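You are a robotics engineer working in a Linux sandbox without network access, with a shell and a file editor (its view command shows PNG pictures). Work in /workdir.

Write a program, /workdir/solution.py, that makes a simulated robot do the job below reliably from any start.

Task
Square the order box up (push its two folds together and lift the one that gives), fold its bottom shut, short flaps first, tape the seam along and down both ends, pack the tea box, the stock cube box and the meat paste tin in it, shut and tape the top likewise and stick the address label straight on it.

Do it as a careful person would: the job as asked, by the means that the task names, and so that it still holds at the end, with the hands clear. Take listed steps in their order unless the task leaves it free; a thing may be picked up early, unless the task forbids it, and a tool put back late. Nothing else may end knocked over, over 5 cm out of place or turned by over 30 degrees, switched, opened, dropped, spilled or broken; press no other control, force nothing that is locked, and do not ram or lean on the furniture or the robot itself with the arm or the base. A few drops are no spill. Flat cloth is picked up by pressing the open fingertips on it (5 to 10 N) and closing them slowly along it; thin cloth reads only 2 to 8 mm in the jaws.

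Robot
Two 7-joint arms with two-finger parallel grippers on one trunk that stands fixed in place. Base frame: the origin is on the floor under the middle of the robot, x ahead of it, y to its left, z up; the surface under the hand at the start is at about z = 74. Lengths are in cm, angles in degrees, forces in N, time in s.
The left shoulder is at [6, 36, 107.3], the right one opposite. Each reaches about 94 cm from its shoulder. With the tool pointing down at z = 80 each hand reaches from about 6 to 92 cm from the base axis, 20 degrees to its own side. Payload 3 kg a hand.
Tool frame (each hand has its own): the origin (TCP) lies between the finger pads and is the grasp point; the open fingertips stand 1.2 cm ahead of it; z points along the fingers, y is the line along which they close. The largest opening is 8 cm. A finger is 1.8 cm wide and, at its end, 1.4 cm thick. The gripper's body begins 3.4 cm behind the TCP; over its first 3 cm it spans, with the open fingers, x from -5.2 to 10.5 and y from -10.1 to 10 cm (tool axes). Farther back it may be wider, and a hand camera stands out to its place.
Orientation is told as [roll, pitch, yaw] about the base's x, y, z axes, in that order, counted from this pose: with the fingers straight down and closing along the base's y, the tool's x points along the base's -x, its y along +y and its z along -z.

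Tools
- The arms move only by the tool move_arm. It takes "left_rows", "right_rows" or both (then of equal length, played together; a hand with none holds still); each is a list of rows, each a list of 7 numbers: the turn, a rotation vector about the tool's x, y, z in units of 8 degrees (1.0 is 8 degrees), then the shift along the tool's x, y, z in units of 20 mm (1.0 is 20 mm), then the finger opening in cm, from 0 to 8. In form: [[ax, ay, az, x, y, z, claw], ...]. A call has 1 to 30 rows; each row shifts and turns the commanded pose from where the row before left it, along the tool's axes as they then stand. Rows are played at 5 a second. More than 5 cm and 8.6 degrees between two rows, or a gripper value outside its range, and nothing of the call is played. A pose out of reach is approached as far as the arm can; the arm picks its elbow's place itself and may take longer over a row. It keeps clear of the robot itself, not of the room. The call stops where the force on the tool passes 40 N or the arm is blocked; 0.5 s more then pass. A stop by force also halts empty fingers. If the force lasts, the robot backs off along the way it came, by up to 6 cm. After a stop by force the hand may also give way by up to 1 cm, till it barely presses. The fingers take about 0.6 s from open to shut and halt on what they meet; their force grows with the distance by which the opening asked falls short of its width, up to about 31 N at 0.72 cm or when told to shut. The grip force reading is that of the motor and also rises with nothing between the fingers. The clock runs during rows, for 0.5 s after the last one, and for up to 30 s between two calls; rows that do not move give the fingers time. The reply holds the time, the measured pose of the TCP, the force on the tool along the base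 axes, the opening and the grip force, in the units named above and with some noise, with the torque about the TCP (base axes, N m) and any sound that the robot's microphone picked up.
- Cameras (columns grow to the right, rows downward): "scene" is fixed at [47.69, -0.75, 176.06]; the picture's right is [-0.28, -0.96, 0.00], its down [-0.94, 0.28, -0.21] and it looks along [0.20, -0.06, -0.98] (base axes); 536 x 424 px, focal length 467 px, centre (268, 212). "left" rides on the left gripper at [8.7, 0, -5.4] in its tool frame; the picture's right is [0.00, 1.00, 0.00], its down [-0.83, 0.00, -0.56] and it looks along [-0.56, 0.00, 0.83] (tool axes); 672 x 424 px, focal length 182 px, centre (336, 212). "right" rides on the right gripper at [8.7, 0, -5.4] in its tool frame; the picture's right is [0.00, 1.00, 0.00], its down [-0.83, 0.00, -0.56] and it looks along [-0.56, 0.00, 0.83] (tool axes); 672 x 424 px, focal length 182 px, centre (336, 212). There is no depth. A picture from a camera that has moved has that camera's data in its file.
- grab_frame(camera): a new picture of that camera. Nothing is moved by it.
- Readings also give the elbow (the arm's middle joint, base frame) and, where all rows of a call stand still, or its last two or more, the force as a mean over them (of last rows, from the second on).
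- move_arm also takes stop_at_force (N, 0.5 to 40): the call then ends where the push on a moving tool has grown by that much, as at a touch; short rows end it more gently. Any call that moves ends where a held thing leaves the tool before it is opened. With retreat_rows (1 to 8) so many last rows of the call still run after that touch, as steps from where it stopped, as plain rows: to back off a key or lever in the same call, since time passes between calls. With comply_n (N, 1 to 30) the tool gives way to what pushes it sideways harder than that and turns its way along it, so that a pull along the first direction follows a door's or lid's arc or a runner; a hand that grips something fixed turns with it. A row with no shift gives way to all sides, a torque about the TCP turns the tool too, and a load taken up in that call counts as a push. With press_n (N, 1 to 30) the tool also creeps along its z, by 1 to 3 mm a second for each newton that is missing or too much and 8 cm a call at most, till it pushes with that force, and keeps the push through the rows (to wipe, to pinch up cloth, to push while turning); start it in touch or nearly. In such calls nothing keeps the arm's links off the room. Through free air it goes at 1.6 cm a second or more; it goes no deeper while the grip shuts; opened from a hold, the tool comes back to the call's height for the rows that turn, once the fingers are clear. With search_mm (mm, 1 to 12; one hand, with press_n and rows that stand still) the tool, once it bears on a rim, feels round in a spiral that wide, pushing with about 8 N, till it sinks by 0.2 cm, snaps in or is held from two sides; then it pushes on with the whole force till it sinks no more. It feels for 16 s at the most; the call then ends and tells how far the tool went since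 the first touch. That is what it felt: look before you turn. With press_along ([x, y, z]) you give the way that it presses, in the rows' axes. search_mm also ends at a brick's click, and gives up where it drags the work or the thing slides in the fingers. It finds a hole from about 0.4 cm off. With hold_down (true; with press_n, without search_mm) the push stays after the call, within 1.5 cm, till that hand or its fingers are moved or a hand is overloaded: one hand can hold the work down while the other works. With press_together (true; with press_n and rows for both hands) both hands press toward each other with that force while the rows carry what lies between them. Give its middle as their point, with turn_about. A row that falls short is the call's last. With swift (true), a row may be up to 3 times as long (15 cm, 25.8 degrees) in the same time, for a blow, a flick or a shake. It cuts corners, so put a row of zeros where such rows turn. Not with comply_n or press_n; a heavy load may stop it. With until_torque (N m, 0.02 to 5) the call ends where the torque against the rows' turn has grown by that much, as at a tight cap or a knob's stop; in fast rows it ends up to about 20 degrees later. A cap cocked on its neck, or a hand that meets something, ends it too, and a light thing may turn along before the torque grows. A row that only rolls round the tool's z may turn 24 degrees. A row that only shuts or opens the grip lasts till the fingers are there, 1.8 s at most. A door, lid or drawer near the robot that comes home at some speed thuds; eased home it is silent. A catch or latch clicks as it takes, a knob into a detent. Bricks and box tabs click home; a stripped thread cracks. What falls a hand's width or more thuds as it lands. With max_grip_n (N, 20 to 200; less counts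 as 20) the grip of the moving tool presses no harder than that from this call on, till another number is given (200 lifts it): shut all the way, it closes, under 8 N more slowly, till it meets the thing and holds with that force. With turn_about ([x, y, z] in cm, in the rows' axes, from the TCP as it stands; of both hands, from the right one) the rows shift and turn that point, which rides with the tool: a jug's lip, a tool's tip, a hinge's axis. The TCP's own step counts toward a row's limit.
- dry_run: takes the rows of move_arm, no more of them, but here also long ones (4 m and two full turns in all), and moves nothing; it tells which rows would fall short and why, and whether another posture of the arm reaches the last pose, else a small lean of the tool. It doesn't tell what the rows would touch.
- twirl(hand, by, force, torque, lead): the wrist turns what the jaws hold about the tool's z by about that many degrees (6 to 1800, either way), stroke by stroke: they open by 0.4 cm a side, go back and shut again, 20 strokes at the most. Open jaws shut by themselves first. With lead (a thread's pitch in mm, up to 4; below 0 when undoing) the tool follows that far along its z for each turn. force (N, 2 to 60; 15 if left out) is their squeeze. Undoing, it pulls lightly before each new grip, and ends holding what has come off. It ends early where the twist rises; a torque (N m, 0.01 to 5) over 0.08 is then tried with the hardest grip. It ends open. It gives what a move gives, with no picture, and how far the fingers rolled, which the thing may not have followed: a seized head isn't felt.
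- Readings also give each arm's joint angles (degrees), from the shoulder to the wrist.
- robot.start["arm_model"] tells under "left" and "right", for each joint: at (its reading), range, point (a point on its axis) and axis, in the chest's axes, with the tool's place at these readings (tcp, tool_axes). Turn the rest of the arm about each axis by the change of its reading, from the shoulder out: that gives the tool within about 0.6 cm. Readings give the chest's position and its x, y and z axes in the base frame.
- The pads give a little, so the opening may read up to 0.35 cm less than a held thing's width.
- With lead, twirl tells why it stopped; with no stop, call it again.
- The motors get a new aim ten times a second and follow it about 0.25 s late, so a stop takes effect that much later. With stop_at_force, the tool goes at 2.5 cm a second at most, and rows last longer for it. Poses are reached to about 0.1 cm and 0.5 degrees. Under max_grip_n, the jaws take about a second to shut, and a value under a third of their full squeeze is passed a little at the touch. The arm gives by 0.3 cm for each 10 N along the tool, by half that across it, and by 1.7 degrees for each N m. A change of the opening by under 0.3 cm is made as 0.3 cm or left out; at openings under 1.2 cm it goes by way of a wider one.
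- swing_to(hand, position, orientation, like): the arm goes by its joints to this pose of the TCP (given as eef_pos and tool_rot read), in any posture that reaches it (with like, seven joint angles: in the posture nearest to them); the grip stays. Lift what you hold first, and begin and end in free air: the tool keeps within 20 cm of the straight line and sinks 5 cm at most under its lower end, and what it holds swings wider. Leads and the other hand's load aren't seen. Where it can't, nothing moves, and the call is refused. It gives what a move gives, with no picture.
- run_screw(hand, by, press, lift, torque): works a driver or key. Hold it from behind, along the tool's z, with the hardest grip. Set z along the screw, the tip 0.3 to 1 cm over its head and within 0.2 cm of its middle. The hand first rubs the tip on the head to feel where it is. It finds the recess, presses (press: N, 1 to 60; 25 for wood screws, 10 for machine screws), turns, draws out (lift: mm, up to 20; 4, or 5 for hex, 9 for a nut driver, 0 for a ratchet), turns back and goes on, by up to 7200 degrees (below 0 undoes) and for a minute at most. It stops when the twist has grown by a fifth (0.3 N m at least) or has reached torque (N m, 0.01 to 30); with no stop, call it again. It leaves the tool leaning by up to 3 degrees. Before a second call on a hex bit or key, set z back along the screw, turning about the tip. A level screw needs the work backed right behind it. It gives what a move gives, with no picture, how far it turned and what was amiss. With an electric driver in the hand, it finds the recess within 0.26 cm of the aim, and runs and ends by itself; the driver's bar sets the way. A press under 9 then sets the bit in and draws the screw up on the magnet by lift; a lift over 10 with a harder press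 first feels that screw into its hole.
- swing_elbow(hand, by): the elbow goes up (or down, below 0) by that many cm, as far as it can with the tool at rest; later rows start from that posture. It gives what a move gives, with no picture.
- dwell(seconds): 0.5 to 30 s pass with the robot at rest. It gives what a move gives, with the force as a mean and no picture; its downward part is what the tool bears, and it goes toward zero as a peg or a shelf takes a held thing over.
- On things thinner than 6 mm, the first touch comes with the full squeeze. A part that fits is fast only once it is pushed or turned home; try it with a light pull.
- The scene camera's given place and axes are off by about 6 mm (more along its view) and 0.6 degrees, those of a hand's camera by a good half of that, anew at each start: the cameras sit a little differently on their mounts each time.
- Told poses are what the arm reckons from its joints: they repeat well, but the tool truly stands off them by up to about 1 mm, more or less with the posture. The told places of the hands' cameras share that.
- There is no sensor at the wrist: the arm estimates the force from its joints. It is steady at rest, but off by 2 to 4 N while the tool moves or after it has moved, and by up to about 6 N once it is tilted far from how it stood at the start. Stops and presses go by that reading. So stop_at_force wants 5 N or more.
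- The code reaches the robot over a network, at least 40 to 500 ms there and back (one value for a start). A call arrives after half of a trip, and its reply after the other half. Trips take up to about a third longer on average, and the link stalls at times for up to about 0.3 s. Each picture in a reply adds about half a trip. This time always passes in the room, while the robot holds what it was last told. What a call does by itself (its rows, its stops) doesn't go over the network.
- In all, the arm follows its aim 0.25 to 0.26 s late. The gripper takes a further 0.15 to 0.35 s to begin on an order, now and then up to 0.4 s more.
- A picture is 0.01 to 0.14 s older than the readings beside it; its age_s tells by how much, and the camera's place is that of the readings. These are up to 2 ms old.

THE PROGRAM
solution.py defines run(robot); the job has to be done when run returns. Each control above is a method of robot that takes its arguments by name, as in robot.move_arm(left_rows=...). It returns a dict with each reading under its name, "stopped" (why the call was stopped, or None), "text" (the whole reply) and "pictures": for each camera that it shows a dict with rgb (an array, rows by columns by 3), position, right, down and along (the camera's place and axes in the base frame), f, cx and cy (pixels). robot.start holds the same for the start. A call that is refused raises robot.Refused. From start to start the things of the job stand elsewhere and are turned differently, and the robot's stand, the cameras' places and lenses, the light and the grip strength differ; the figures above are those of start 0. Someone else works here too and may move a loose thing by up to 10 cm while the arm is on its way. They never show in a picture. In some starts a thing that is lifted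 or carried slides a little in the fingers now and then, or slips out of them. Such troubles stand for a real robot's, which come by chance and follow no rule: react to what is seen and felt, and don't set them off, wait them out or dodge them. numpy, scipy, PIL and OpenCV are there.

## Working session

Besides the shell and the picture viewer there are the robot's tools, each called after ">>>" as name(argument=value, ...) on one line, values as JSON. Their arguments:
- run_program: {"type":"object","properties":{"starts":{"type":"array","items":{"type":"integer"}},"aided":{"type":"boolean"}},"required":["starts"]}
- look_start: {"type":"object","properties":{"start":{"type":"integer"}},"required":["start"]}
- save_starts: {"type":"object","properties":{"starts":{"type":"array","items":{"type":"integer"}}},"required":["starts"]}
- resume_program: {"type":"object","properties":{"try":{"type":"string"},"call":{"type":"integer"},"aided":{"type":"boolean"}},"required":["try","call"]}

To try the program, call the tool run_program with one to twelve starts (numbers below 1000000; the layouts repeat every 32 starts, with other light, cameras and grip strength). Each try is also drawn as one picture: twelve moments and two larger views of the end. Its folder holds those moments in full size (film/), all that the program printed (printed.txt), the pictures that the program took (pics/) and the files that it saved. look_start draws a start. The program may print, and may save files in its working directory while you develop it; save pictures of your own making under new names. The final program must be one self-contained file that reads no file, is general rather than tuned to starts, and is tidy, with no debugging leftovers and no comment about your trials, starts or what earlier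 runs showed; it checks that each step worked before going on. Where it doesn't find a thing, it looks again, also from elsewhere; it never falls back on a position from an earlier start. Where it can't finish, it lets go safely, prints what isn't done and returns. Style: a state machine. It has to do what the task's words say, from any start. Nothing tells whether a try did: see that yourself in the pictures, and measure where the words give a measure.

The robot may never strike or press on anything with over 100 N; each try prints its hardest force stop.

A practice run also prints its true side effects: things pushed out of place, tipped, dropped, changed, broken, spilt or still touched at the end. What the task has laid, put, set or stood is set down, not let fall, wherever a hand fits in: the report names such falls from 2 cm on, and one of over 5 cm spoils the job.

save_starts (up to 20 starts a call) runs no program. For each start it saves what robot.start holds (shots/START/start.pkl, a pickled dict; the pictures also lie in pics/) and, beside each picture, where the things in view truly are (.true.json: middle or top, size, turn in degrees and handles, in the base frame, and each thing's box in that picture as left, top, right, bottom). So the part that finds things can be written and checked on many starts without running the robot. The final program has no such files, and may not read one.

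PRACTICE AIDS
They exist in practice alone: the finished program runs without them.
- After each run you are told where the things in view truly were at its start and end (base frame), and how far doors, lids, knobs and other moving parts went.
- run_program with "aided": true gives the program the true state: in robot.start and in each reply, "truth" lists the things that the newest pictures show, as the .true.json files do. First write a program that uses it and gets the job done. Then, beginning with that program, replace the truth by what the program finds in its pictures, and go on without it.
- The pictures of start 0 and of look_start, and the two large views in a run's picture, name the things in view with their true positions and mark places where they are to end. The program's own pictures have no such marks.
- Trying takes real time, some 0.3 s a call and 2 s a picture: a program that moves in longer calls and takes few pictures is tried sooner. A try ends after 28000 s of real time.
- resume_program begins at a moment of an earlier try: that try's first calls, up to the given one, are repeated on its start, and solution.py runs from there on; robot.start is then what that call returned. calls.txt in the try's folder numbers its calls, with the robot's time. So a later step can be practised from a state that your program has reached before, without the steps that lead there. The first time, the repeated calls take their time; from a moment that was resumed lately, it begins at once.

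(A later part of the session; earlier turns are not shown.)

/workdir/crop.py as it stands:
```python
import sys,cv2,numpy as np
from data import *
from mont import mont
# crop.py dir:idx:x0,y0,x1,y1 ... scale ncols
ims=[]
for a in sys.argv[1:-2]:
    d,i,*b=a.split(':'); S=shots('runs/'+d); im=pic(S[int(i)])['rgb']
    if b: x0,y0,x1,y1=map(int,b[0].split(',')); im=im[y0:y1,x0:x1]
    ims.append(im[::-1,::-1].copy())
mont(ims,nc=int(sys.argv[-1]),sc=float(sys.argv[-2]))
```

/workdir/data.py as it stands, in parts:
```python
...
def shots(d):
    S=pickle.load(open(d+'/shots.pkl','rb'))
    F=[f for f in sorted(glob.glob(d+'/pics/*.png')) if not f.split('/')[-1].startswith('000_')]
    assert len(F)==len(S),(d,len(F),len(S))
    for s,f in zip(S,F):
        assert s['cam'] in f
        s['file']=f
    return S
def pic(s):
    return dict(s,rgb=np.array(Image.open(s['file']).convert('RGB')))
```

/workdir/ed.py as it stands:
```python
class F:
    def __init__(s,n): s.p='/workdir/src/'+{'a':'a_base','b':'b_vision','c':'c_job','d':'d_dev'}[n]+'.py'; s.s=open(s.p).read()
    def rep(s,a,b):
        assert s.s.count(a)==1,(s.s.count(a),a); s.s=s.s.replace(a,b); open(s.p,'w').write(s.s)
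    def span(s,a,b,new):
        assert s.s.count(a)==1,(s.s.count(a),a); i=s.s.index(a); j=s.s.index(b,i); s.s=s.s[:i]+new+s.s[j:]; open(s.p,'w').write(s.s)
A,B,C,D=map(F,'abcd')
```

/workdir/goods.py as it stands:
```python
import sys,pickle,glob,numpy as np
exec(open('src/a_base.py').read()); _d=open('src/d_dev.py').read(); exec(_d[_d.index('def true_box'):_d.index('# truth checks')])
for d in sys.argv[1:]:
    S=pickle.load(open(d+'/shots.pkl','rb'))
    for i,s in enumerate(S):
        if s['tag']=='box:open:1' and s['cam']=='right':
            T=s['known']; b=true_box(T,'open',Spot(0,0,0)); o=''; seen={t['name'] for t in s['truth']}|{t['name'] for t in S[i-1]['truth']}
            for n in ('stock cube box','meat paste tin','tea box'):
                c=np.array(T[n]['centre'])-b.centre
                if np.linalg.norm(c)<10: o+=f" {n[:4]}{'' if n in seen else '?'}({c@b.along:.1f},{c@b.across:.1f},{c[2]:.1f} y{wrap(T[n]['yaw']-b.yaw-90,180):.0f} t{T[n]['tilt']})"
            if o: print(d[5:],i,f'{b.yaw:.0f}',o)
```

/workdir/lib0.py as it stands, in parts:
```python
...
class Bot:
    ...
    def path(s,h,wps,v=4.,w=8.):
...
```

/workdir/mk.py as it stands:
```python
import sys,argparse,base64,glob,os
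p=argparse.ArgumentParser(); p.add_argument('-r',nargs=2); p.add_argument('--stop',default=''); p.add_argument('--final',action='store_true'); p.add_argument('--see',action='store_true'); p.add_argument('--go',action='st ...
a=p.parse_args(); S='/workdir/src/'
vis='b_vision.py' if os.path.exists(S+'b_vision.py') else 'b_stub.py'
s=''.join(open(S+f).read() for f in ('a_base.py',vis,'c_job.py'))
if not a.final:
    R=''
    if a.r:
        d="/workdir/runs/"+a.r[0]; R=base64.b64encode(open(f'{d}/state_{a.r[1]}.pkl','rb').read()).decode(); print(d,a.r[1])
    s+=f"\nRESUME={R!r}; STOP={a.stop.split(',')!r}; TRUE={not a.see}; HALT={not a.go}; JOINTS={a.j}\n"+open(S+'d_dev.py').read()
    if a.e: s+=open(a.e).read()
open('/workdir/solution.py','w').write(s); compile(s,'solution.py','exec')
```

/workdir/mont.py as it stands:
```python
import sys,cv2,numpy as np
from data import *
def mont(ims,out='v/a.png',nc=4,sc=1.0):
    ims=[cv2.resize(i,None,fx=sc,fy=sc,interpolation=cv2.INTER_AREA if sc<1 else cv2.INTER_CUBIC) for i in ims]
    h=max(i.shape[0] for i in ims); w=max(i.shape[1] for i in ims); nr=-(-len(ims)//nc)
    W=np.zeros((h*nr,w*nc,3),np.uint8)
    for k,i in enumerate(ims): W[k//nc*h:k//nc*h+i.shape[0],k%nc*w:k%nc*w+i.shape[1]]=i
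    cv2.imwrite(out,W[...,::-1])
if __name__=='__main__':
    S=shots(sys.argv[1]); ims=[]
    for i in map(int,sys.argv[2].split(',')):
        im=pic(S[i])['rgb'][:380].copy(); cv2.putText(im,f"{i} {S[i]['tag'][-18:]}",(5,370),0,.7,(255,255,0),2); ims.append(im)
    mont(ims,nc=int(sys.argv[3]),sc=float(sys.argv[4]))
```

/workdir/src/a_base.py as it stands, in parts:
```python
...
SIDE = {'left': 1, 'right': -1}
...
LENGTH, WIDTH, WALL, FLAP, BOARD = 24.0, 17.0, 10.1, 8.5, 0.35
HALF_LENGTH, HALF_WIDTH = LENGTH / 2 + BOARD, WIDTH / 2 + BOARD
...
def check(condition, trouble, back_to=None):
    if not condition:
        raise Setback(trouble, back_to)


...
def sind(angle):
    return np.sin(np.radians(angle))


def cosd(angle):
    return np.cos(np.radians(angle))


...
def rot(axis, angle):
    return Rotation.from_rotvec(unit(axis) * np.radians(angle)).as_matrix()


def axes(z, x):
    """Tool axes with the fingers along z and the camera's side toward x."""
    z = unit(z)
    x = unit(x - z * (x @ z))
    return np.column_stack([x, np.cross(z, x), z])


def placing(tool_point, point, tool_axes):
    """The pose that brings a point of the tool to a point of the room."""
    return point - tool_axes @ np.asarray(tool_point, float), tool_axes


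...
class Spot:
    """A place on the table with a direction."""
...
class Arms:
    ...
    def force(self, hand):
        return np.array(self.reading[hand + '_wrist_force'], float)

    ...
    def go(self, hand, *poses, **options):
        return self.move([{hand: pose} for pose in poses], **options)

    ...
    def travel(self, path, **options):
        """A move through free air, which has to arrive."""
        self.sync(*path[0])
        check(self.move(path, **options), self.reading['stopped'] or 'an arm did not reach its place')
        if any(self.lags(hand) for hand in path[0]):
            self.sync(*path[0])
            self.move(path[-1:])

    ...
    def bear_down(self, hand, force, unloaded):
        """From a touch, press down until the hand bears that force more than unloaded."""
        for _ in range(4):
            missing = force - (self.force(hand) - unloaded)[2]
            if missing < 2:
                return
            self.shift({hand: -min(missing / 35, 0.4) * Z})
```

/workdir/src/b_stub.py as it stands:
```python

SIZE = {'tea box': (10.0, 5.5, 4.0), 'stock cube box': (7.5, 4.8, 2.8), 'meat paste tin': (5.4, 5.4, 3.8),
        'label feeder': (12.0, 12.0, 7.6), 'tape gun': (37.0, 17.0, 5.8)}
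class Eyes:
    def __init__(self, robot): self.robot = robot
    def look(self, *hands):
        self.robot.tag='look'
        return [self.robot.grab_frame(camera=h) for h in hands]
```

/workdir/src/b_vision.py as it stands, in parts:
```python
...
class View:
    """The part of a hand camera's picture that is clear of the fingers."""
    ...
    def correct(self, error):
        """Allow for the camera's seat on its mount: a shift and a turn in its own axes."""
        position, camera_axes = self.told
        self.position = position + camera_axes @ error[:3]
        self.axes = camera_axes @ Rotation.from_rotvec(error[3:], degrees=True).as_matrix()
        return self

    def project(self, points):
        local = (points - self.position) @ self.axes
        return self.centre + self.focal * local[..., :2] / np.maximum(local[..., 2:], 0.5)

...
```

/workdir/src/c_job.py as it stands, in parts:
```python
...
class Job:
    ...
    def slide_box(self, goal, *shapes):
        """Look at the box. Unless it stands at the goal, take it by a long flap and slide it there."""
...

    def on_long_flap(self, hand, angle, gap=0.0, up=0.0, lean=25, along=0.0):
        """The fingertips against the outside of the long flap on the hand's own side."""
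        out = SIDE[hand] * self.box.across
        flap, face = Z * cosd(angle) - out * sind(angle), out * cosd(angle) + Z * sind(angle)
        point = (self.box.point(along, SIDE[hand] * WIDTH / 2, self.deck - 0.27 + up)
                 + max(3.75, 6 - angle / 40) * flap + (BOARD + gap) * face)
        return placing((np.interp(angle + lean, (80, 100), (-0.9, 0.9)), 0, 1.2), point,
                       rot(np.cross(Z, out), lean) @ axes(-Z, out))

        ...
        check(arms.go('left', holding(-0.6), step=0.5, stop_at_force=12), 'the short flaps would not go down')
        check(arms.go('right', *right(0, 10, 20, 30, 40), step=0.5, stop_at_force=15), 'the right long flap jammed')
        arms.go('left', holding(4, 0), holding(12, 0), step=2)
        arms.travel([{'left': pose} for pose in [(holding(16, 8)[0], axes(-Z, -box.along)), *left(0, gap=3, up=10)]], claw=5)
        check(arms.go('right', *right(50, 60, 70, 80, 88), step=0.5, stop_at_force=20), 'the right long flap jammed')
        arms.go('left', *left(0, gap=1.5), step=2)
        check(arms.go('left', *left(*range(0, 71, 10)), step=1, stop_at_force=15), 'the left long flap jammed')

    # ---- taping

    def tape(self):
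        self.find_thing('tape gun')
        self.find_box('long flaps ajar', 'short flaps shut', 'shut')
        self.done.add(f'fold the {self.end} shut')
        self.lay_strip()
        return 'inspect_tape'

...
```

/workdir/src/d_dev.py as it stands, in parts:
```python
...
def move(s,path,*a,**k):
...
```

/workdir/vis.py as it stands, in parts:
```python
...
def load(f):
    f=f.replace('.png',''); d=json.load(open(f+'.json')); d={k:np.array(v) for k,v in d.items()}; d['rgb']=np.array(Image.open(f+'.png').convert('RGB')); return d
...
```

```bash
cd /workdir; tail -n +18 runs/072_start6/log.txt | cut -c1-260; python goods.py runs/067_start{0,1,3,4,6}
```

```text
327 t576 l[64.9,4.5,27.1] F[2,0,-2] w4.96[0.0,-25.0,-103.0] q[0,24,26,101,18,54,-89] r[58.9,-20.8,27.0] F[-2,3,2] w5.00[-0.1,-24.6,76.6] q[23,1,-11,130,34,43,-89]  
328 t578 r[55.2,-19.2,16.2] F[-3,2,3] w5.00[-0.1,-62.7,76.9] q[17,14,-13,138,93,61,-147]  
329 t584 l[61.7,-9.0,24.2] F[0,0,1] w7.97[0.0,25.0,76.7] q[33,30,2,92,29,52,94]  
330 t589 l[61.5,-9.2,11.5] F[3,-2,-1] w7.97[0.2,25.0,76.8] q[32,42,4,93,32,40,88]  
331 t593 r[56.6,-13.3,15.8] F[-2,-1,2] w5.00[0.1,-62.5,76.6] q[21,17,-9,133,99,56,-146]  
332 t595 l[61.7,-8.6,24.1] F[1,-1,-3] w7.97[0.1,25.0,76.8] q[32,30,2,93,29,51,94]  
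333 t600 l[65.0,4.6,27.1] F[2,-3,-2] w4.96[0.2,-25.0,-103.7] q[2,24,24,100,18,55,-90]  
334 t604 r[60.9,-12.3,12.7] F[0,0,8] w5.00[0.0,-25.6,77.0] q[38,24,-16,122,58,32,-103]  
335 t606 l[64.6,3.1,17.1] F[1,0,1] w4.96[0.1,-25.0,-103.4] q[4,33,24,103,18,43,-92]  
336 t609 l[63.2,-3.4,13.8] F[3,5,5] w4.96[0.4,-24.6,-103.3] q[10,39,23,99,15,38,-86]  
337 t611 l[63.2,-3.7,12.5] F[3,3,16] w4.96[0.6,-23.3,-103.5] q[12,40,22,99,14,38,-85] r[60.8,-12.7,11.7] F[-4,-2,2] w5.00[0.1,-25.4,76.8] q[37,25,-15,122,59,32,-104]  
338 t613 l[63.8,-0.2,16.3] F[0,-1,0] w4.96[0.1,-25.0,-103.5] q[6,35,25,102,16,42,-89] r[60.0,-16.1,16.4] F[0,1,2] w5.00[0.1,-25.4,77.0] q[36,17,-19,127,52,35,-102]  
339 t614 l[64.5,2.6,27.4] F[2,0,-2] w4.96[0.1,-24.9,-103.3] q[2,24,26,100,17,54,-88] r[59.3,-19.1,27.3] F[-2,1,2] w5.00[0.1,-25.3,76.9] q[36,2,-22,129,35,43,-88]  
== tape call 339 t614
END bbf90 btf3 fbf90 ftf8 lbf90 ltf98 lw90 rbf90 rtf81 ([61.0, -11.9, 79.2], 167.0, 90)
067_start0 59 14  stoc(-3.3,-0.0,2.1 y1 t8)
067_start0 66 14  stoc(-3.3,-0.0,2.1 y1 t8) meat(1.7,5.2,2.5 y-33 t5)
067_start0 73 14  stoc(-3.3,-0.0,2.1 y1 t8) meat(1.7,5.2,2.5 y-33 t5) tea (2.1,-3.3,2.6 y1 t5)
067_start0 75 -38  stoc(-3.3,-0.0,2.1 y1 t8) meat(1.6,5.2,2.5 y-33 t5) tea (2.2,-3.2,2.6 y1 t5)
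067_start1 59 17  stoc(-3.9,-0.2,2.1 y1 t0)
067_start1 66 17  stoc(-3.9,-0.2,2.1 y1 t0) meat(1.4,5.1,2.5 y57 t5)
067_start1 70 17  stoc?(-3.9,-0.2,2.1 y1 t0) meat(1.4,5.1,2.5 y57 t5)
067_start1 75 17  stoc?(-3.9,-0.2,2.1 y1 t0) meat(1.4,5.1,2.5 y57 t5)
067_start1 79 17  stoc?(-3.9,-0.2,2.1 y1 t0) meat(1.4,5.1,2.5 y57 t5)
067_start1 81 13  stoc?(-5.0,6.5,2.1 y5 t0) meat(1.4,5.1,2.5 y56 t5)
067_start1 88 13  stoc?(-4.0,-0.2,2.1 y-3 t0) meat(1.4,5.1,2.5 y56 t5) tea (2.3,-2.9,2.6 y0 t5)
067_start1 90 -38  stoc?(2.4,-4.6,2.1 y48 t0) meat(1.5,5.1,2.5 y57 t5) tea (2.2,-2.8,2.6 y-0 t5)
067_start1 96 -13  stoc?(-0.1,-4.0,2.1 y23 t0) meat(1.6,5.3,2.5 y58 t5) tea (2.1,-2.7,2.6 y-0 t5)
067_start1 100 -13  stoc?(-0.1,-3.2,2.1 y23 t0) meat(1.5,5.3,2.5 y58 t4) tea (2.2,-2.7,2.6 y-1 t5)
067_start1 104 -13  stoc?(-0.1,-2.4,2.1 y23 t0) meat(1.6,5.3,2.5 y58 t4) tea (2.2,-2.7,2.6 y-1 t5)
067_start1 110 -12  stoc?(-0.1,-4.1,2.1 y22 t0) meat(1.5,5.2,2.5 y58 t4) tea (2.2,-2.7,2.6 y-1 t5)
067_start1 114 -13  stoc?(-0.2,-3.3,2.1 y23 t0) meat(1.5,5.3,2.5 y59 t4) tea (2.1,-2.7,2.6 y-1 t5)
067_start1 118 -13  stoc?(-0.2,-2.7,2.1 y23 t0) meat(1.5,5.2,2.5 y59 t4) tea (2.1,-2.7,2.6 y-1 t5)
067_start3 64 12  stoc(-3.7,0.0,2.1 y-0 t0)
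067_start3 71 13  stoc(-3.8,-0.2,2.1 y-1 t0) meat(1.5,5.2,2.5 y84 t5)
067_start3 78 13  stoc(-4.3,-0.1,2.1 y-4 t0) meat(1.5,5.2,2.5 y84 t5) tea (2.2,-3.1,2.6 y0 t5)
067_start3 80 -37  stoc(-4.3,-0.2,2.1 y-4 t0) meat(1.4,5.1,2.5 y84 t5) tea (2.1,-3.0,2.6 y0 t5)
067_start3 86 -12  stoc(-4.4,-0.2,2.1 y-5 t0) meat(1.6,5.3,2.5 y85 t5) tea (2.0,-2.8,2.6 y0 t5)
067_start3 88 -38  stoc(-4.5,-0.3,2.1 y-5 t0) meat(1.5,5.2,2.5 y85 t5) tea (1.9,-2.9,2.6 y1 t5)
067_start3 94 -12  stoc(-4.4,-0.3,2.1 y-5 t0) meat(1.5,5.3,2.4 y85 t4) tea (1.9,-2.9,2.6 y0 t5)
067_start3 96 -37  stoc(-4.4,-0.3,2.1 y-5 t0) meat(1.5,5.3,2.4 y85 t4) tea (1.9,-3.0,2.6 y0 t4)
067_start3 98 -37  stoc(-4.4,-0.3,2.1 y-5 t0) meat(1.5,5.3,2.4 y85 t4) tea (1.9,-3.0,2.6 y0 t4)
067_start3 104 -12  stoc(-4.5,-0.3,2.1 y-4 t0) meat(1.4,5.1,2.4 y84 t4) tea (1.7,-3.0,2.6 y1 t4)
067_start3 106 -37  stoc(-4.5,-0.4,2.1 y-5 t0) meat(1.3,4.8,2.4 y82 t4) tea (1.7,-3.1,2.6 y0 t4)
067_start3 112 -12  stoc(-4.5,-0.3,2.1 y-5 t0) meat(1.3,4.7,2.4 y82 t4) tea (1.8,-3.0,2.6 y-0 t4)
067_start3 114 -38  stoc(-4.6,-0.4,2.1 y-5 t0) meat(1.2,4.6,2.4 y82 t4) tea (1.7,-3.1,2.6 y-0 t4)
067_start3 120 -12  stoc(-4.6,-0.4,2.1 y-5 t0) meat(1.2,4.6,2.4 y82 t4) tea (1.7,-3.1,2.6 y0 t4)
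067_start3 122 -38  stoc(-4.6,-0.6,2.1 y-5 t0) meat(1.1,4.4,2.4 y82 t4) tea (1.7,-3.3,2.6 y-0 t4)
067_start4 59 9  stoc(-3.4,-0.2,2.1 y1 t8)
067_start4 66 9  stoc(-3.5,-0.2,2.1 y1 t8) meat(1.5,4.9,2.5 y59 t5)
067_start4 73 9  stoc(-3.5,-0.2,2.1 y1 t8) meat(1.5,4.9,2.5 y59 t5) tea (2.2,-3.2,2.6 y2 t5)
067_start4 75 -38  stoc(-3.4,-0.1,2.1 y1 t8) meat(1.6,4.9,2.5 y59 t5) tea (2.3,-3.2,2.6 y2 t5)
067_start6 66 21  stoc(-4.1,-0.1,2.1 y1 t0)
067_start6 73 21  stoc(-4.3,-0.4,2.1 y1 t0) meat(1.5,5.0,2.5 y55 t5)
067_start6 80 21  stoc(-4.8,-0.4,2.1 y1 t0) meat(1.4,5.0,2.5 y55 t5) tea (2.0,-3.2,2.6 y1 t5)
067_start6 82 -38  stoc(-4.8,-0.5,2.1 y1 t0) meat(1.4,5.0,2.5 y55 t5) tea (2.0,-3.2,2.6 y1 t5)
067_start6 88 -13  stoc(-4.8,-0.4,2.1 y0 t0) meat(1.5,5.3,2.5 y56 t5) tea (2.0,-2.9,2.6 y0 t5)
067_start6 90 -38  stoc(-4.8,-0.4,2.1 y-0 t0) meat(1.5,5.3,2.5 y55 t5) tea (1.9,-2.9,2.6 y-0 t5)
067_start6 96 -13  stoc(-4.9,-0.4,2.1 y0 t0) meat(1.5,5.3,2.5 y54 t4) tea (2.0,-2.9,2.6 y0 t5)
067_start6 98 -37  stoc(-4.9,-0.3,2.1 y0 t0) meat(1.5,5.2,2.5 y54 t4) tea (1.9,-3.0,2.6 y-1 t5)
067_start6 104 -13  stoc(-4.9,-0.5,2.1 y0 t0) meat(1.5,4.8,2.5 y52 t4) tea (1.9,-3.0,2.6 y0 t4)
067_start6 106 -37  stoc(-4.9,-0.6,2.1 y-1 t0) meat(1.5,4.6,2.5 y51 t4) tea (1.9,-3.1,2.6 y-1 t4)
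067_start6 112 -13  stoc(-5.0,-0.5,2.1 y-0 t0) meat(1.5,4.6,2.4 y52 t4) tea (1.8,-3.1,2.6 y-0 t4)
067_start6 114 -38  stoc(-5.0,-0.6,2.1 y-0 t0) meat(1.4,4.5,2.4 y51 t4) tea (1.8,-3.1,2.6 y-0 t4)
067_start6 120 -13  stoc(-5.0,-0.5,2.1 y-0 t0) meat(1.3,4.6,2.4 y51 t4) tea (1.7,-3.2,2.6 y-0 t4)
067_start6 122 -38  stoc(-4.9,-0.5,2.1 y-0 t0) meat(1.4,4.5,2.4 y51 t4) tea (1.7,-3.2,2.6 y-0 t4)
067_start6 128 -13  stoc(-5.0,-0.6,2.1 y-0 t0) meat(1.3,4.5,2.4 y51 t4) tea (1.7,-3.2,2.6 y-0 t4)
067_start6 130 -38  stoc(-5.1,-0.7,2.1 y-0 t0) meat(1.3,4.4,2.4 y51 t4) tea (1.7,-3.3,2.6 y-0 t4)
```

```bash
cd /workdir; cat > /tmp/e1.py <<'E'
import sys; sys.path.insert(0,'/workdir')
from ed import *
C.span("    def on_long_flap(self","    # ---- taping",'''    def on_long_flap(self, hand, angle, gap=0.0, up=0.0):
        """The fingertips against the outside of the long flap on the hand's own side."""
        out = SIDE[hand] * self.box.across
        flap, face = Z * cosd(angle) - out * sind(angle), out * cosd(angle) + Z * sind(angle)
        point = (self.box.point(0, SIDE[hand] * WIDTH / 2, self.deck - 0.27 + up)
                 + max(3.75, 6 - angle / 40) * flap + (BOARD + gap) * face)
        return placing((np.interp(angle, (55, 75), (-0.9, 0.9)), 0, 1.2), point, rot(np.cross(Z, out), 25) @ axes(-Z, out))

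    def fold_long_flaps(self):
        arms = self.arms
        self.slide_box(self.bench, 'short flaps shut', 'open', 'long flaps ajar')

        def hands(angle, gap=0.0, up=0.0):
            return {hand: self.on_long_flap(hand, angle, gap, up) for hand in SIDE}

        arms.travel([hands(0, 3, 8)], claw=5)
        arms.move([hands(0, 1.5)], step=2)
        if not arms.move([hands(angle) for angle in range(0, 61, 10)], step=1, stop_at_force=15):
            arms.move([hands(0, 1.5), hands(0, 3, 10)], step=2)
            self.fold_over_short_flap()
        arms.move([hands(angle) for angle in (70, 80, 90, 98)], step=1)
        arms.move([hands(angle) for angle in range(80, 19, -10)], step=1)
        arms.move([hands(20, 3, 10)])
        return 'tape'

    def fold_over_short_flap(self):
        """Where the goods kept the near short flap from being creased flat, it blocks the long ones.

        The left hand lays its fingers on it and steadies the box while the right hand starts its flap.
        """
        arms, box, flap = self.arms, self.box, self.on_long_flap

        def holding(back, up, lean=68):
            return placing((0.9, 0, -1.9), box.point(-HALF_LENGTH - back, 0, self.deck - 0.3 + up),
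                           rot(box.across, -lean) @ axes(-Z, -box.along))

        arms.travel([{'left': holding(4, 16, 20)}, {'left': holding(1, 8)}, {'left': holding(0, 4)}], claw=3)
        unloaded = arms.force('left')
        arms.go('left', holding(0, -0.3), step=0.5, stop_at_force=14)
        arms.bear_down('left', 18, unloaded)
        arms.go('right', flap('right', 0, 1.5), step=2)
        check(arms.go('right', *[flap('right', angle) for angle in range(0, 61, 10)], step=1, stop_at_force=20),
              'the right long flap jammed')
        arms.go('left', holding(0, 1), holding(5, 3), holding(6, 16, 20), step=2)
        arms.travel([{'left': flap('left', 0, 8, 12)}, {'left': flap('left', 0, 3, 8)}], claw=5)
        arms.go('left', flap('left', 0, 1.5), step=2)
        check(arms.move([{'left': flap('left', angle), 'right': flap('right', 60 + angle / 6)} for angle in range(0, 61, 10)],
                        step=1, stop_at_force=20), 'the left long flap jammed')

''')
E
python /tmp/e1.py; python mk.py -r 067_start6 310 --stop tape -j
```

```text
/workdir/runs/067_start6 310
```

>>> resume_program(try="067_start6", call=310, aided=true)

```text
start 6: the program ran to its end; ended at 608 s after 30 calls; force stops 0; side effects: none; picture: runs/073_start6/film.png
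truly, at the start (base frame, cm): tea box middle [52.8, 44.2, 76.0], turned -25.0 degrees; order box inside top [59.4, 9.5, 82.8], turned -94.0 degrees; stock cube box middle [62.1, -28.2, 75.4], turned 156.0 degrees; meat paste tin middle [53.3, -22.1, 75.9], turned -85.0 degrees; address label middle [72.5, 41.3, 81.5], turned -117.0 degrees; order box back top flap middle [71.9, -8.4, 75.2], turned to 0.0 degrees (shut 90.0, open 0.0); order box back wall middle [62.6, -7.7, 75.2], turned to 178.0 degrees (shut 90.0, open 0.0); order box right top flap middle [71.3, -11.9, 74.5], turned to -0.0 degrees (shut 90.0, open 0.0); order box right wall middle [62.3, -11.3, 74.5], turned to 2.0 degrees (shut 90.0, open 0.0); order box back bottom flap middle [53.2, -7.0, 75.2], turned to 0.0 degrees (shut 90.0, open 0.0); order box right bottom flap middle [53.3, -10.6, 74.5], turned to -0.0 degrees (shut 90.0, open 0.0); order box left bottom flap middle [55.1, 13.4, 74.9], turned to 0.0 degrees (shut 90.0, open 0.0); order box leaflet middle [94.9, -5.9, 87.3], turned -84.0 degrees; order box left wall middle [64.1, 12.7, 74.9], turned to 2.0 degrees (shut 90.0, open 0.0); order box front bottom flap middle [54.5, 9.9, 74.2], turned to 0.0 degrees (shut 90.0, open 0.0); label feeder middle [74.8, 40.1, 77.7], turned -117.0 degrees
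truly, at the end (base frame, cm): order box middle [60.0, -17.2, 79.2], turned 167.0 degrees; tea box middle [63.0, -12.0, 76.6], turned -103.0 degrees; address label middle [72.5, 41.3, 81.5], turned -117.0 degrees; order box front top flap middle [60.7, -14.2, 87.4], turned to 45.0 degrees (shut 90.0, open 0.0); order box back top flap middle [62.9, -3.1, 87.4], turned to 43.6 degrees (shut 90.0, open 0.0); order box right top flap middle [54.2, -6.8, 84.1], turned to 88.1 degrees (shut 90.0, open 0.0); order box left top flap middle [69.5, -10.6, 83.3], turned to 98.5 degrees (shut 90.0, open 0.0); order box back wall middle [63.6, -0.2, 79.2], turned to 91.3 degrees (shut 90.0, open 0.0); order box right wall middle [49.9, -5.8, 79.2], turned to 88.7 degrees (shut 90.0, open 0.0); order box left bottom flap middle [69.4, -10.6, 74.5], turned to 89.8 degrees (shut 90.0, open 0.0); order box leaflet middle [94.9, -5.9, 87.3], turned -84.0 degrees; red tape gun middle [72.6, -43.4, 76.9], turned 4.0 degrees
truly, parts that move: order box back top flap turns from 90 (shut) to 0 (open) degrees: 0 at the start, 0 to 88.7 on the way, 43.6 at the end; order box back wall turns from 90 (shut) to 0 (open) degrees: 178 at the start, 91.3 to 178 on the way, 91.3 at the end; order box right top flap turns from 90 (shut) to 0 (open) degrees: -0 at the start, -0 to 110.4 on the way, 88.1 at the end; order box right wall turns from 90 (shut) to 0 (open) degrees: 2 at the start, 2 to 88.7 on the way, 88.7 at the end; order box back bottom flap turns from 90 (shut) to 0 (open) degrees: 0 at the start, 0 to 0 on the way, 0 at the end; order box right bottom flap turns from 90 (shut) to 0 (open) degrees: -0 at the start, -0 to 89.9 on the way, 89.9 at the end; order box left bottom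 flap turns from 90 (shut) to 0 (open) degrees: 0 at the start, 0 to 89.9 on the way, 89.8 at the end; order box left wall turns from 90 (shut) to 0 (open) degrees: 2 at the start, 2 to 88.7 on the way, 88.7 at the end
```

```bash
cd /workdir; tail -n +18 runs/073_start6/log.txt | cut -c1-260
```

```text
327 t576 l[64.9,4.6,27.0] F[2,0,-2] w4.96[0.0,-24.9,-103.1] q[0,24,26,101,17,54,-89] r[58.8,-20.8,27.0] F[-1,1,2] w5.00[-0.2,-25.0,76.7] q[22,1,-11,130,34,43,-89]  
328 t582 l[51.8,-6.0,14.6] F[-1,1,-3] w2.95[-0.8,-67.9,-12.7] q[114,73,-65,134,12,-29,69]  
329 t584 l[51.9,-5.9,10.4] F[0,0,0] w2.95[-0.9,-67.9,-12.5] q[113,80,-62,132,14,-30,74]  
330 t585 l[51.9,-6.0,10.3] F[-1,1,8] w2.95[-1.0,-67.9,-12.4] q[113,80,-62,132,14,-30,74]  
331 t586 l[51.9,-6.0,10.3] F[-1,2,14] w2.95[-1.0,-67.8,-12.4] q[113,80,-62,132,14,-30,74]  
332 t587 r[59.1,-19.2,17.0] F[-1,1,2] w5.00[-0.2,-25.1,76.7] q[22,13,-7,131,47,33,-101]  
333 t591 r[60.6,-13.5,14.0] F[-2,-4,8] w5.00[-0.2,-25.3,76.7] q[24,20,-3,125,50,29,-98]  
334 t593 l[45.5,-4.3,25.0] F[-1,0,-3] w2.95[-0.1,-20.2,-13.3] q[116,8,-70,134,-9,27,42]  
335 t597 l[64.9,4.7,25.0] F[3,1,0] w4.96[-0.2,-25.3,-103.2] q[54,29,-38,99,48,64,-107]  
336 t598 l[64.6,3.1,16.9] F[2,0,0] w4.96[-0.2,-25.3,-103.2] q[53,36,-34,100,55,58,-112]  
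337 t602 l[63.3,-2.6,14.2] F[5,2,5] w4.96[0.0,-25.5,-103.2] q[35,36,-6,98,40,46,-101] r[60.8,-12.7,13.5] F[-4,-5,5] w5.00[-0.1,-24.9,76.7] q[27,22,-5,124,50,29,-98]  
338 t605 l[63.1,-3.8,12.0] F[2,3,8] w4.96[0.1,-25.1,-103.1] q[12,40,22,99,17,37,-88] r[60.9,-12.3,12.0] F[-3,-2,11] w4.98[-0.2,-25.1,76.8] q[26,24,-4,123,52,28,-100]  
339 t607 l[63.8,-0.2,16.2] F[1,-2,0] w4.96[-0.2,-25.3,-103.2] q[7,34,23,101,18,42,-90] r[59.9,-16.0,16.2] F[-1,2,0] w5.00[-0.1,-25.1,76.7] q[25,16,-6,128,48,32,-98]  
340 t608 l[64.4,2.6,27.3] F[3,0,0] w4.96[-0.2,-25.3,-103.2] q[3,24,24,99,19,54,-88] r[59.3,-18.7,27.3] F[-3,1,2] w5.00[-0.2,-25.1,76.7] q[24,2,-10,129,34,43,-87]  
== tape call 340 t608
END bbf90 btf44 fbf90 ftf45 lbf90 ltf98 lw89 rbf90 rtf88 ([60.0, -17.2, 79.2], 167.0, 90)
```

```bash
cd /workdir; cat > /tmp/e1.py <<'E'
import sys; sys.path.insert(0,'/workdir')
from ed import *
C.rep("def holding(back, up, lean=68):\n            return placing((0.9, 0, -1.9)","def holding(back, up, lean=58):\n            return placing((0.9, 0, -1.3)")
E
python /tmp/e1.py
grep -n -A22 "^== tape" runs/067_start7/log.txt | head -44 | cut -c1-230; cat data.py
```

```text
87:== tape call 98 t196
88-99 t200 l[49.0,8.5,38.9] F[0,-1,0] w7.99 r[49.0,-35.6,39.0] F[2,0,1] w7.99  
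89-   THING p36 tape gun [70.9,-59.8,-9.5] [0.98,0.98] err[0.3,-0.2,-0.5] ([74.1, -58.3, 76.9], -9.0, 0)
90-102 t203 l[49.0,8.3,39.0] F[0,-1,0] w7.99 r[49.0,-35.5,39.0] F[1,0,0] w7.99  
91-   things tea[1.0,0.0]err[0.2,-0.1,-0.5] stock[0.4,0.89]err[0.1,-0.0,-0.5] meat[0.35,1.0]err[0.0,0.0,-0.0] tape[0.98,0.98]err[0.3,-0.2,-0.6] label[1.0,0.46]err[0.0,0.6,89.5]
92-   BOX p38 long flaps ajar -> long flaps ajar[62.1,-13.9,-13.0] [0.89,0.54][0.58,0.42][0.7,0.4] err[0.3,-0.3,-0.5] bbf46 fbf45 lbf92 lw88 rbf99 ([59.6, -22.0, 87.6], -13.0, 90)
93-105 t208 r[64.9,-59.8,24.8] F[0,-2,-1] w7.99  
94-   THING p40 tape gun [70.9,-59.5,-9.1] [0.99] err[0.2,0.1,-0.1] ([74.1, -58.3, 76.9], -9.0, 0)
95-107 t211 r[69.0,-59.5,14.9] F[-1,-1,2] w7.99  
96-   THING p41 tape gun [70.6,-59.5,-9.1] [0.91] err[-0.0,0.1,-0.1] ([74.1, -58.3, 76.9], -9.0, 0)
97-109 t213 r[70.6,-59.6,9.0] F[1,-1,-1] w5.00  
98-110 t217 r[70.6,-59.5,3.0] F[1,-1,3] w5.00  
99-111 t219 r[70.6,-59.5,3.0] F[-1,1,4] w2.18 g30  
100-112 t221 r[70.5,-59.5,18.3] F[0,-2,0] w0.00 g23 q[-30,33,12,94,-8,53,-7] stopped in row 7 (right hand): the held thing left the tool; the commanded pose is now the measured one heard: thud
101-113 t223 r[70.6,-59.5,18.4] F[1,-2,0] w5.00  
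102-114 t224 r[70.6,-59.5,24.0] F[1,-2,-1] w5.00  
103-SETBACK the tape gun slipped from the jaws
104-115 t225 l[49.0,8.3,39.0] F[-2,-1,0] w7.99  
105-116 t227 r[70.6,-59.5,24.0] F[0,-2,0] w6.51  
106-117 t229 l[49.0,8.3,39.0] F[-1,0,0] w7.99 r[70.6,-59.6,33.7] F[-1,0,-1] w6.51  
107:== tape call 117 t229
108-118 t232 l[49.0,8.2,39.0] F[-2,0,0] w7.99 r[49.0,-35.9,39.0] F[1,-2,-1] w7.99  
109-   THING p42 tape gun None [0.33,0.49]  ([69.9, -63.4, 76.7], 52.0, 176)
110-121 t236 l[56.1,20.1,38.0] F[-1,-3,1] w7.99 r[56.0,-47.9,38.1] F[1,-2,0] w7.99  
111-   THING p44 tape gun None [0.0,0.51]  ([69.9, -63.4, 76.7], 52.0, 176)
112-124 t241 l[44.0,3.1,44.0] F[-2,0,0] w7.99 r[44.1,-30.8,44.0] F[0,-2,-2] w7.99  
113-   THING p46 tape gun [60.4,-71.3,56.6] [0.71,0.27] err[-8.9,0.9,4.6] ([69.9, -63.4, 76.7], 52.0, 176)
114-127 t245 l[49.0,8.2,38.9] F[0,0,0] w7.99 r[49.0,-35.9,39.0] F[2,-1,-1] w7.99  
115-   things tea[1.0,0.0]err[0.2,-0.1,-0.4] stock[0.44,0.9]err[0.1,-0.1,-1.1] meat[0.35,1.0]err[0.0,-0.0,-0.0] tape[0.33,0.5]- label[1.0,0.46]err[0.1,0.5,89.2]
116-   BOX p48 long flaps ajar -> long flaps ajar[62.1,-13.9,-13.1] [0.88,0.57][0.57,0.44][0.74,0.38] err[0.3,-0.2,-0.5] bbf46 fbf45 lbf92 lw88 rbf99 ([59.6, -22.0, 87.6], -13.0, 90)
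117-130 t251 r[54.4,-71.4,25.0] F[0,-1,0] w7.99  
118-   THING p50 tape gun [66.5,-64.9,50.8] [0.59] err[-0.1,-0.0,-1.2] ([69.9, -63.4, 76.7], 52.0, 176)
119-132 t254 r[64.5,-65.0,14.9] F[1,0,1] w7.99  
120-   THING p51 tape gun [66.5,-64.8,52.0] [0.6] err[0.1,0.1,-0.0] ([69.9, -63.4, 76.7], 52.0, 176)
121-134 t258 r[66.6,-64.7,8.9] F[2,-3,0] w5.00  
122-135 t260 r[66.7,-64.8,6.8] F[0,-2,2] w5.00 TOUCH 
123-SETBACK the hand came down on the tape gun
124-136 t262 l[49.0,8.1,39.0] F[0,-2,0] w7.99  
125-137 t263 r[66.6,-64.6,6.7] F[0,-2,2] w6.51  
126-138 t266 l[49.0,8.1,39.0] F[0,0,-1] w7.99 r[66.7,-64.7,33.8] F[1,0,0] w6.51  
127:== tape call 138 t266
128-139 t269 l[49.0,8.2,39.0] F[-1,-1,1] w7.99 r[49.1,-35.9,39.1] F[2,-1,-2] w7.99  
129-   THING p52 tape gun None [0.35,0.51]  ([70.0, -63.4, 76.7], 53.0, 176)
130-142 t273 l[56.0,20.2,38.0] F[-1,-1,0] w7.99 r[55.9,-47.8,38.1] F[0,-1,0] w7.99  
import pickle,glob,json,numpy as np
from PIL import Image
def shots(d):
    S=pickle.load(open(d+'/shots.pkl','rb'))
    F=[f for f in sorted(glob.glob(d+'/pics/*.png')) if not f.split('/')[-1].startswith('000_')]
    assert len(F)==len(S),(d,len(F),len(S))
    for s,f in zip(S,F):
        assert s['cam'] in f
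        s['file']=f
    return S
def pic(s):
    return dict(s,rgb=np.array(Image.open(s['file']).convert('RGB')))
```

```bash
cd /workdir; python crop.py 067_start7:40:136,0,536,300 067_start7:41:136,0,536,300 067_start7:50:136,0,536,300 067_start7:51:136,0,536,300 067_start7:43:272,0,672,300 067_start7:45:272,0,672,300 1.2 3
```

```text
(no output)
```

View /workdir/v/a.png

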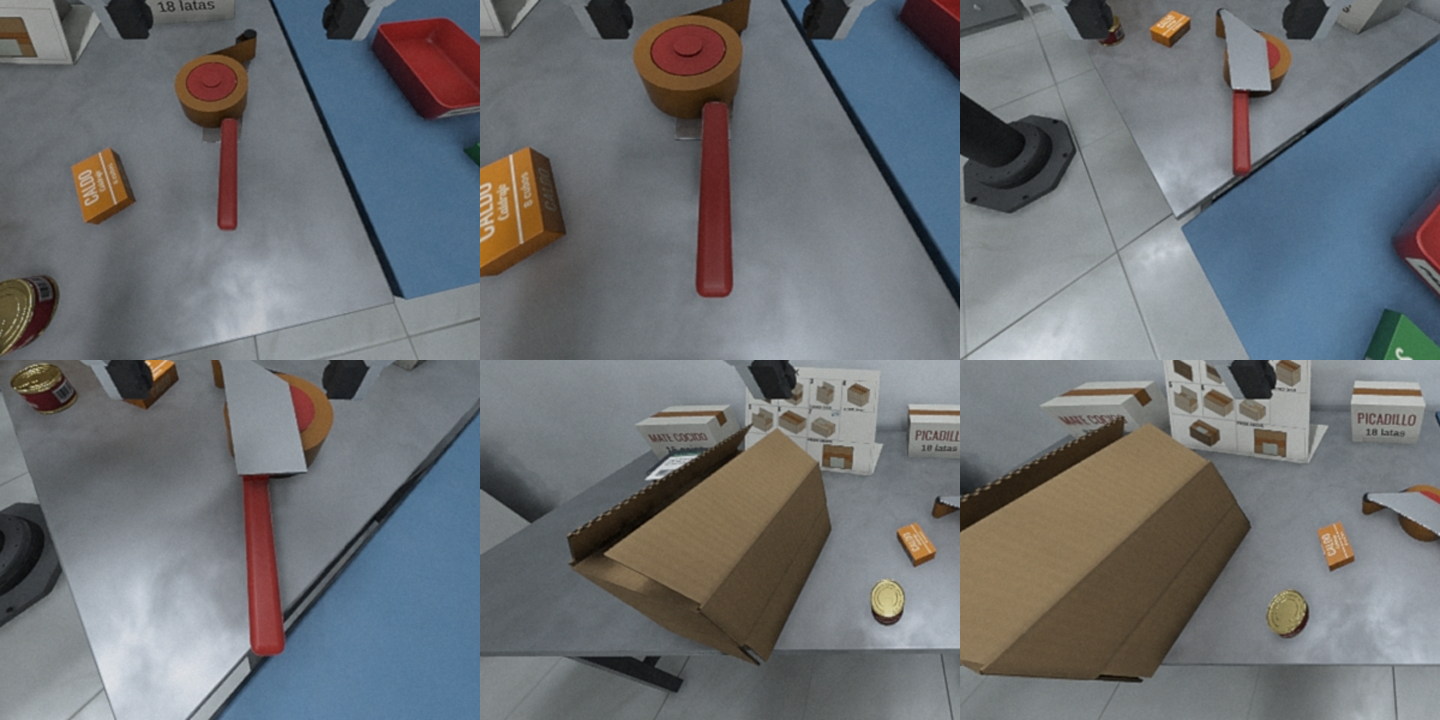

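```bash
cd /workdir; cat > rect.py <<'E'
# rect.py run:pic:x,y,yaw,height ... -> rectified top views (36 x 20 cm, 20 px/cm)
import sys,pickle,cv2,numpy as np
from data import *
from mont import mont
exec(open('src/a_base.py').read()+open('src/b_vision.py').read())
ims=[]
for a in sys.argv[1:]:
    d,i,p=a.split(':'); S=shots('runs/'+d); s=pic(S[int(i)]); x,y,yaw,h=map(float,p.split(','))
    v=View(s['cam'],s).correct(pickle.load(open(f'runs/{d}/errors.pkl','rb'))[s['cam']]); sp=Spot(x,y,yaw)
    A,C=np.meshgrid(np.arange(-14,22,.05),np.arange(10,-10,-.05))
    px=v.project(sp.point(up=h)+A[...,None]*sp.along+C[...,None]*sp.across).astype(np.float32)
    im=cv2.remap(s['rgb'],px[...,0],px[...,1],cv2.INTER_CUBIC)
    for k in range(-12,22,4): cv2.line(im,((k+14)*20,0),((k+14)*20,400),(0,255,255) if k else (255,255,0),1)
    for k in range(-8,10,4): cv2.line(im,(0,(10-k)*20),(720,(10-k)*20),(0,255,255) if k else (255,255,0),1)
    ims.append(im)
mont(ims,nc=2)
E
python rect.py 067_start7:50:66.5,-64.85,52,5.4 067_start7:51:66.5,-64.85,52,4.3
```

```text
(no output)
```

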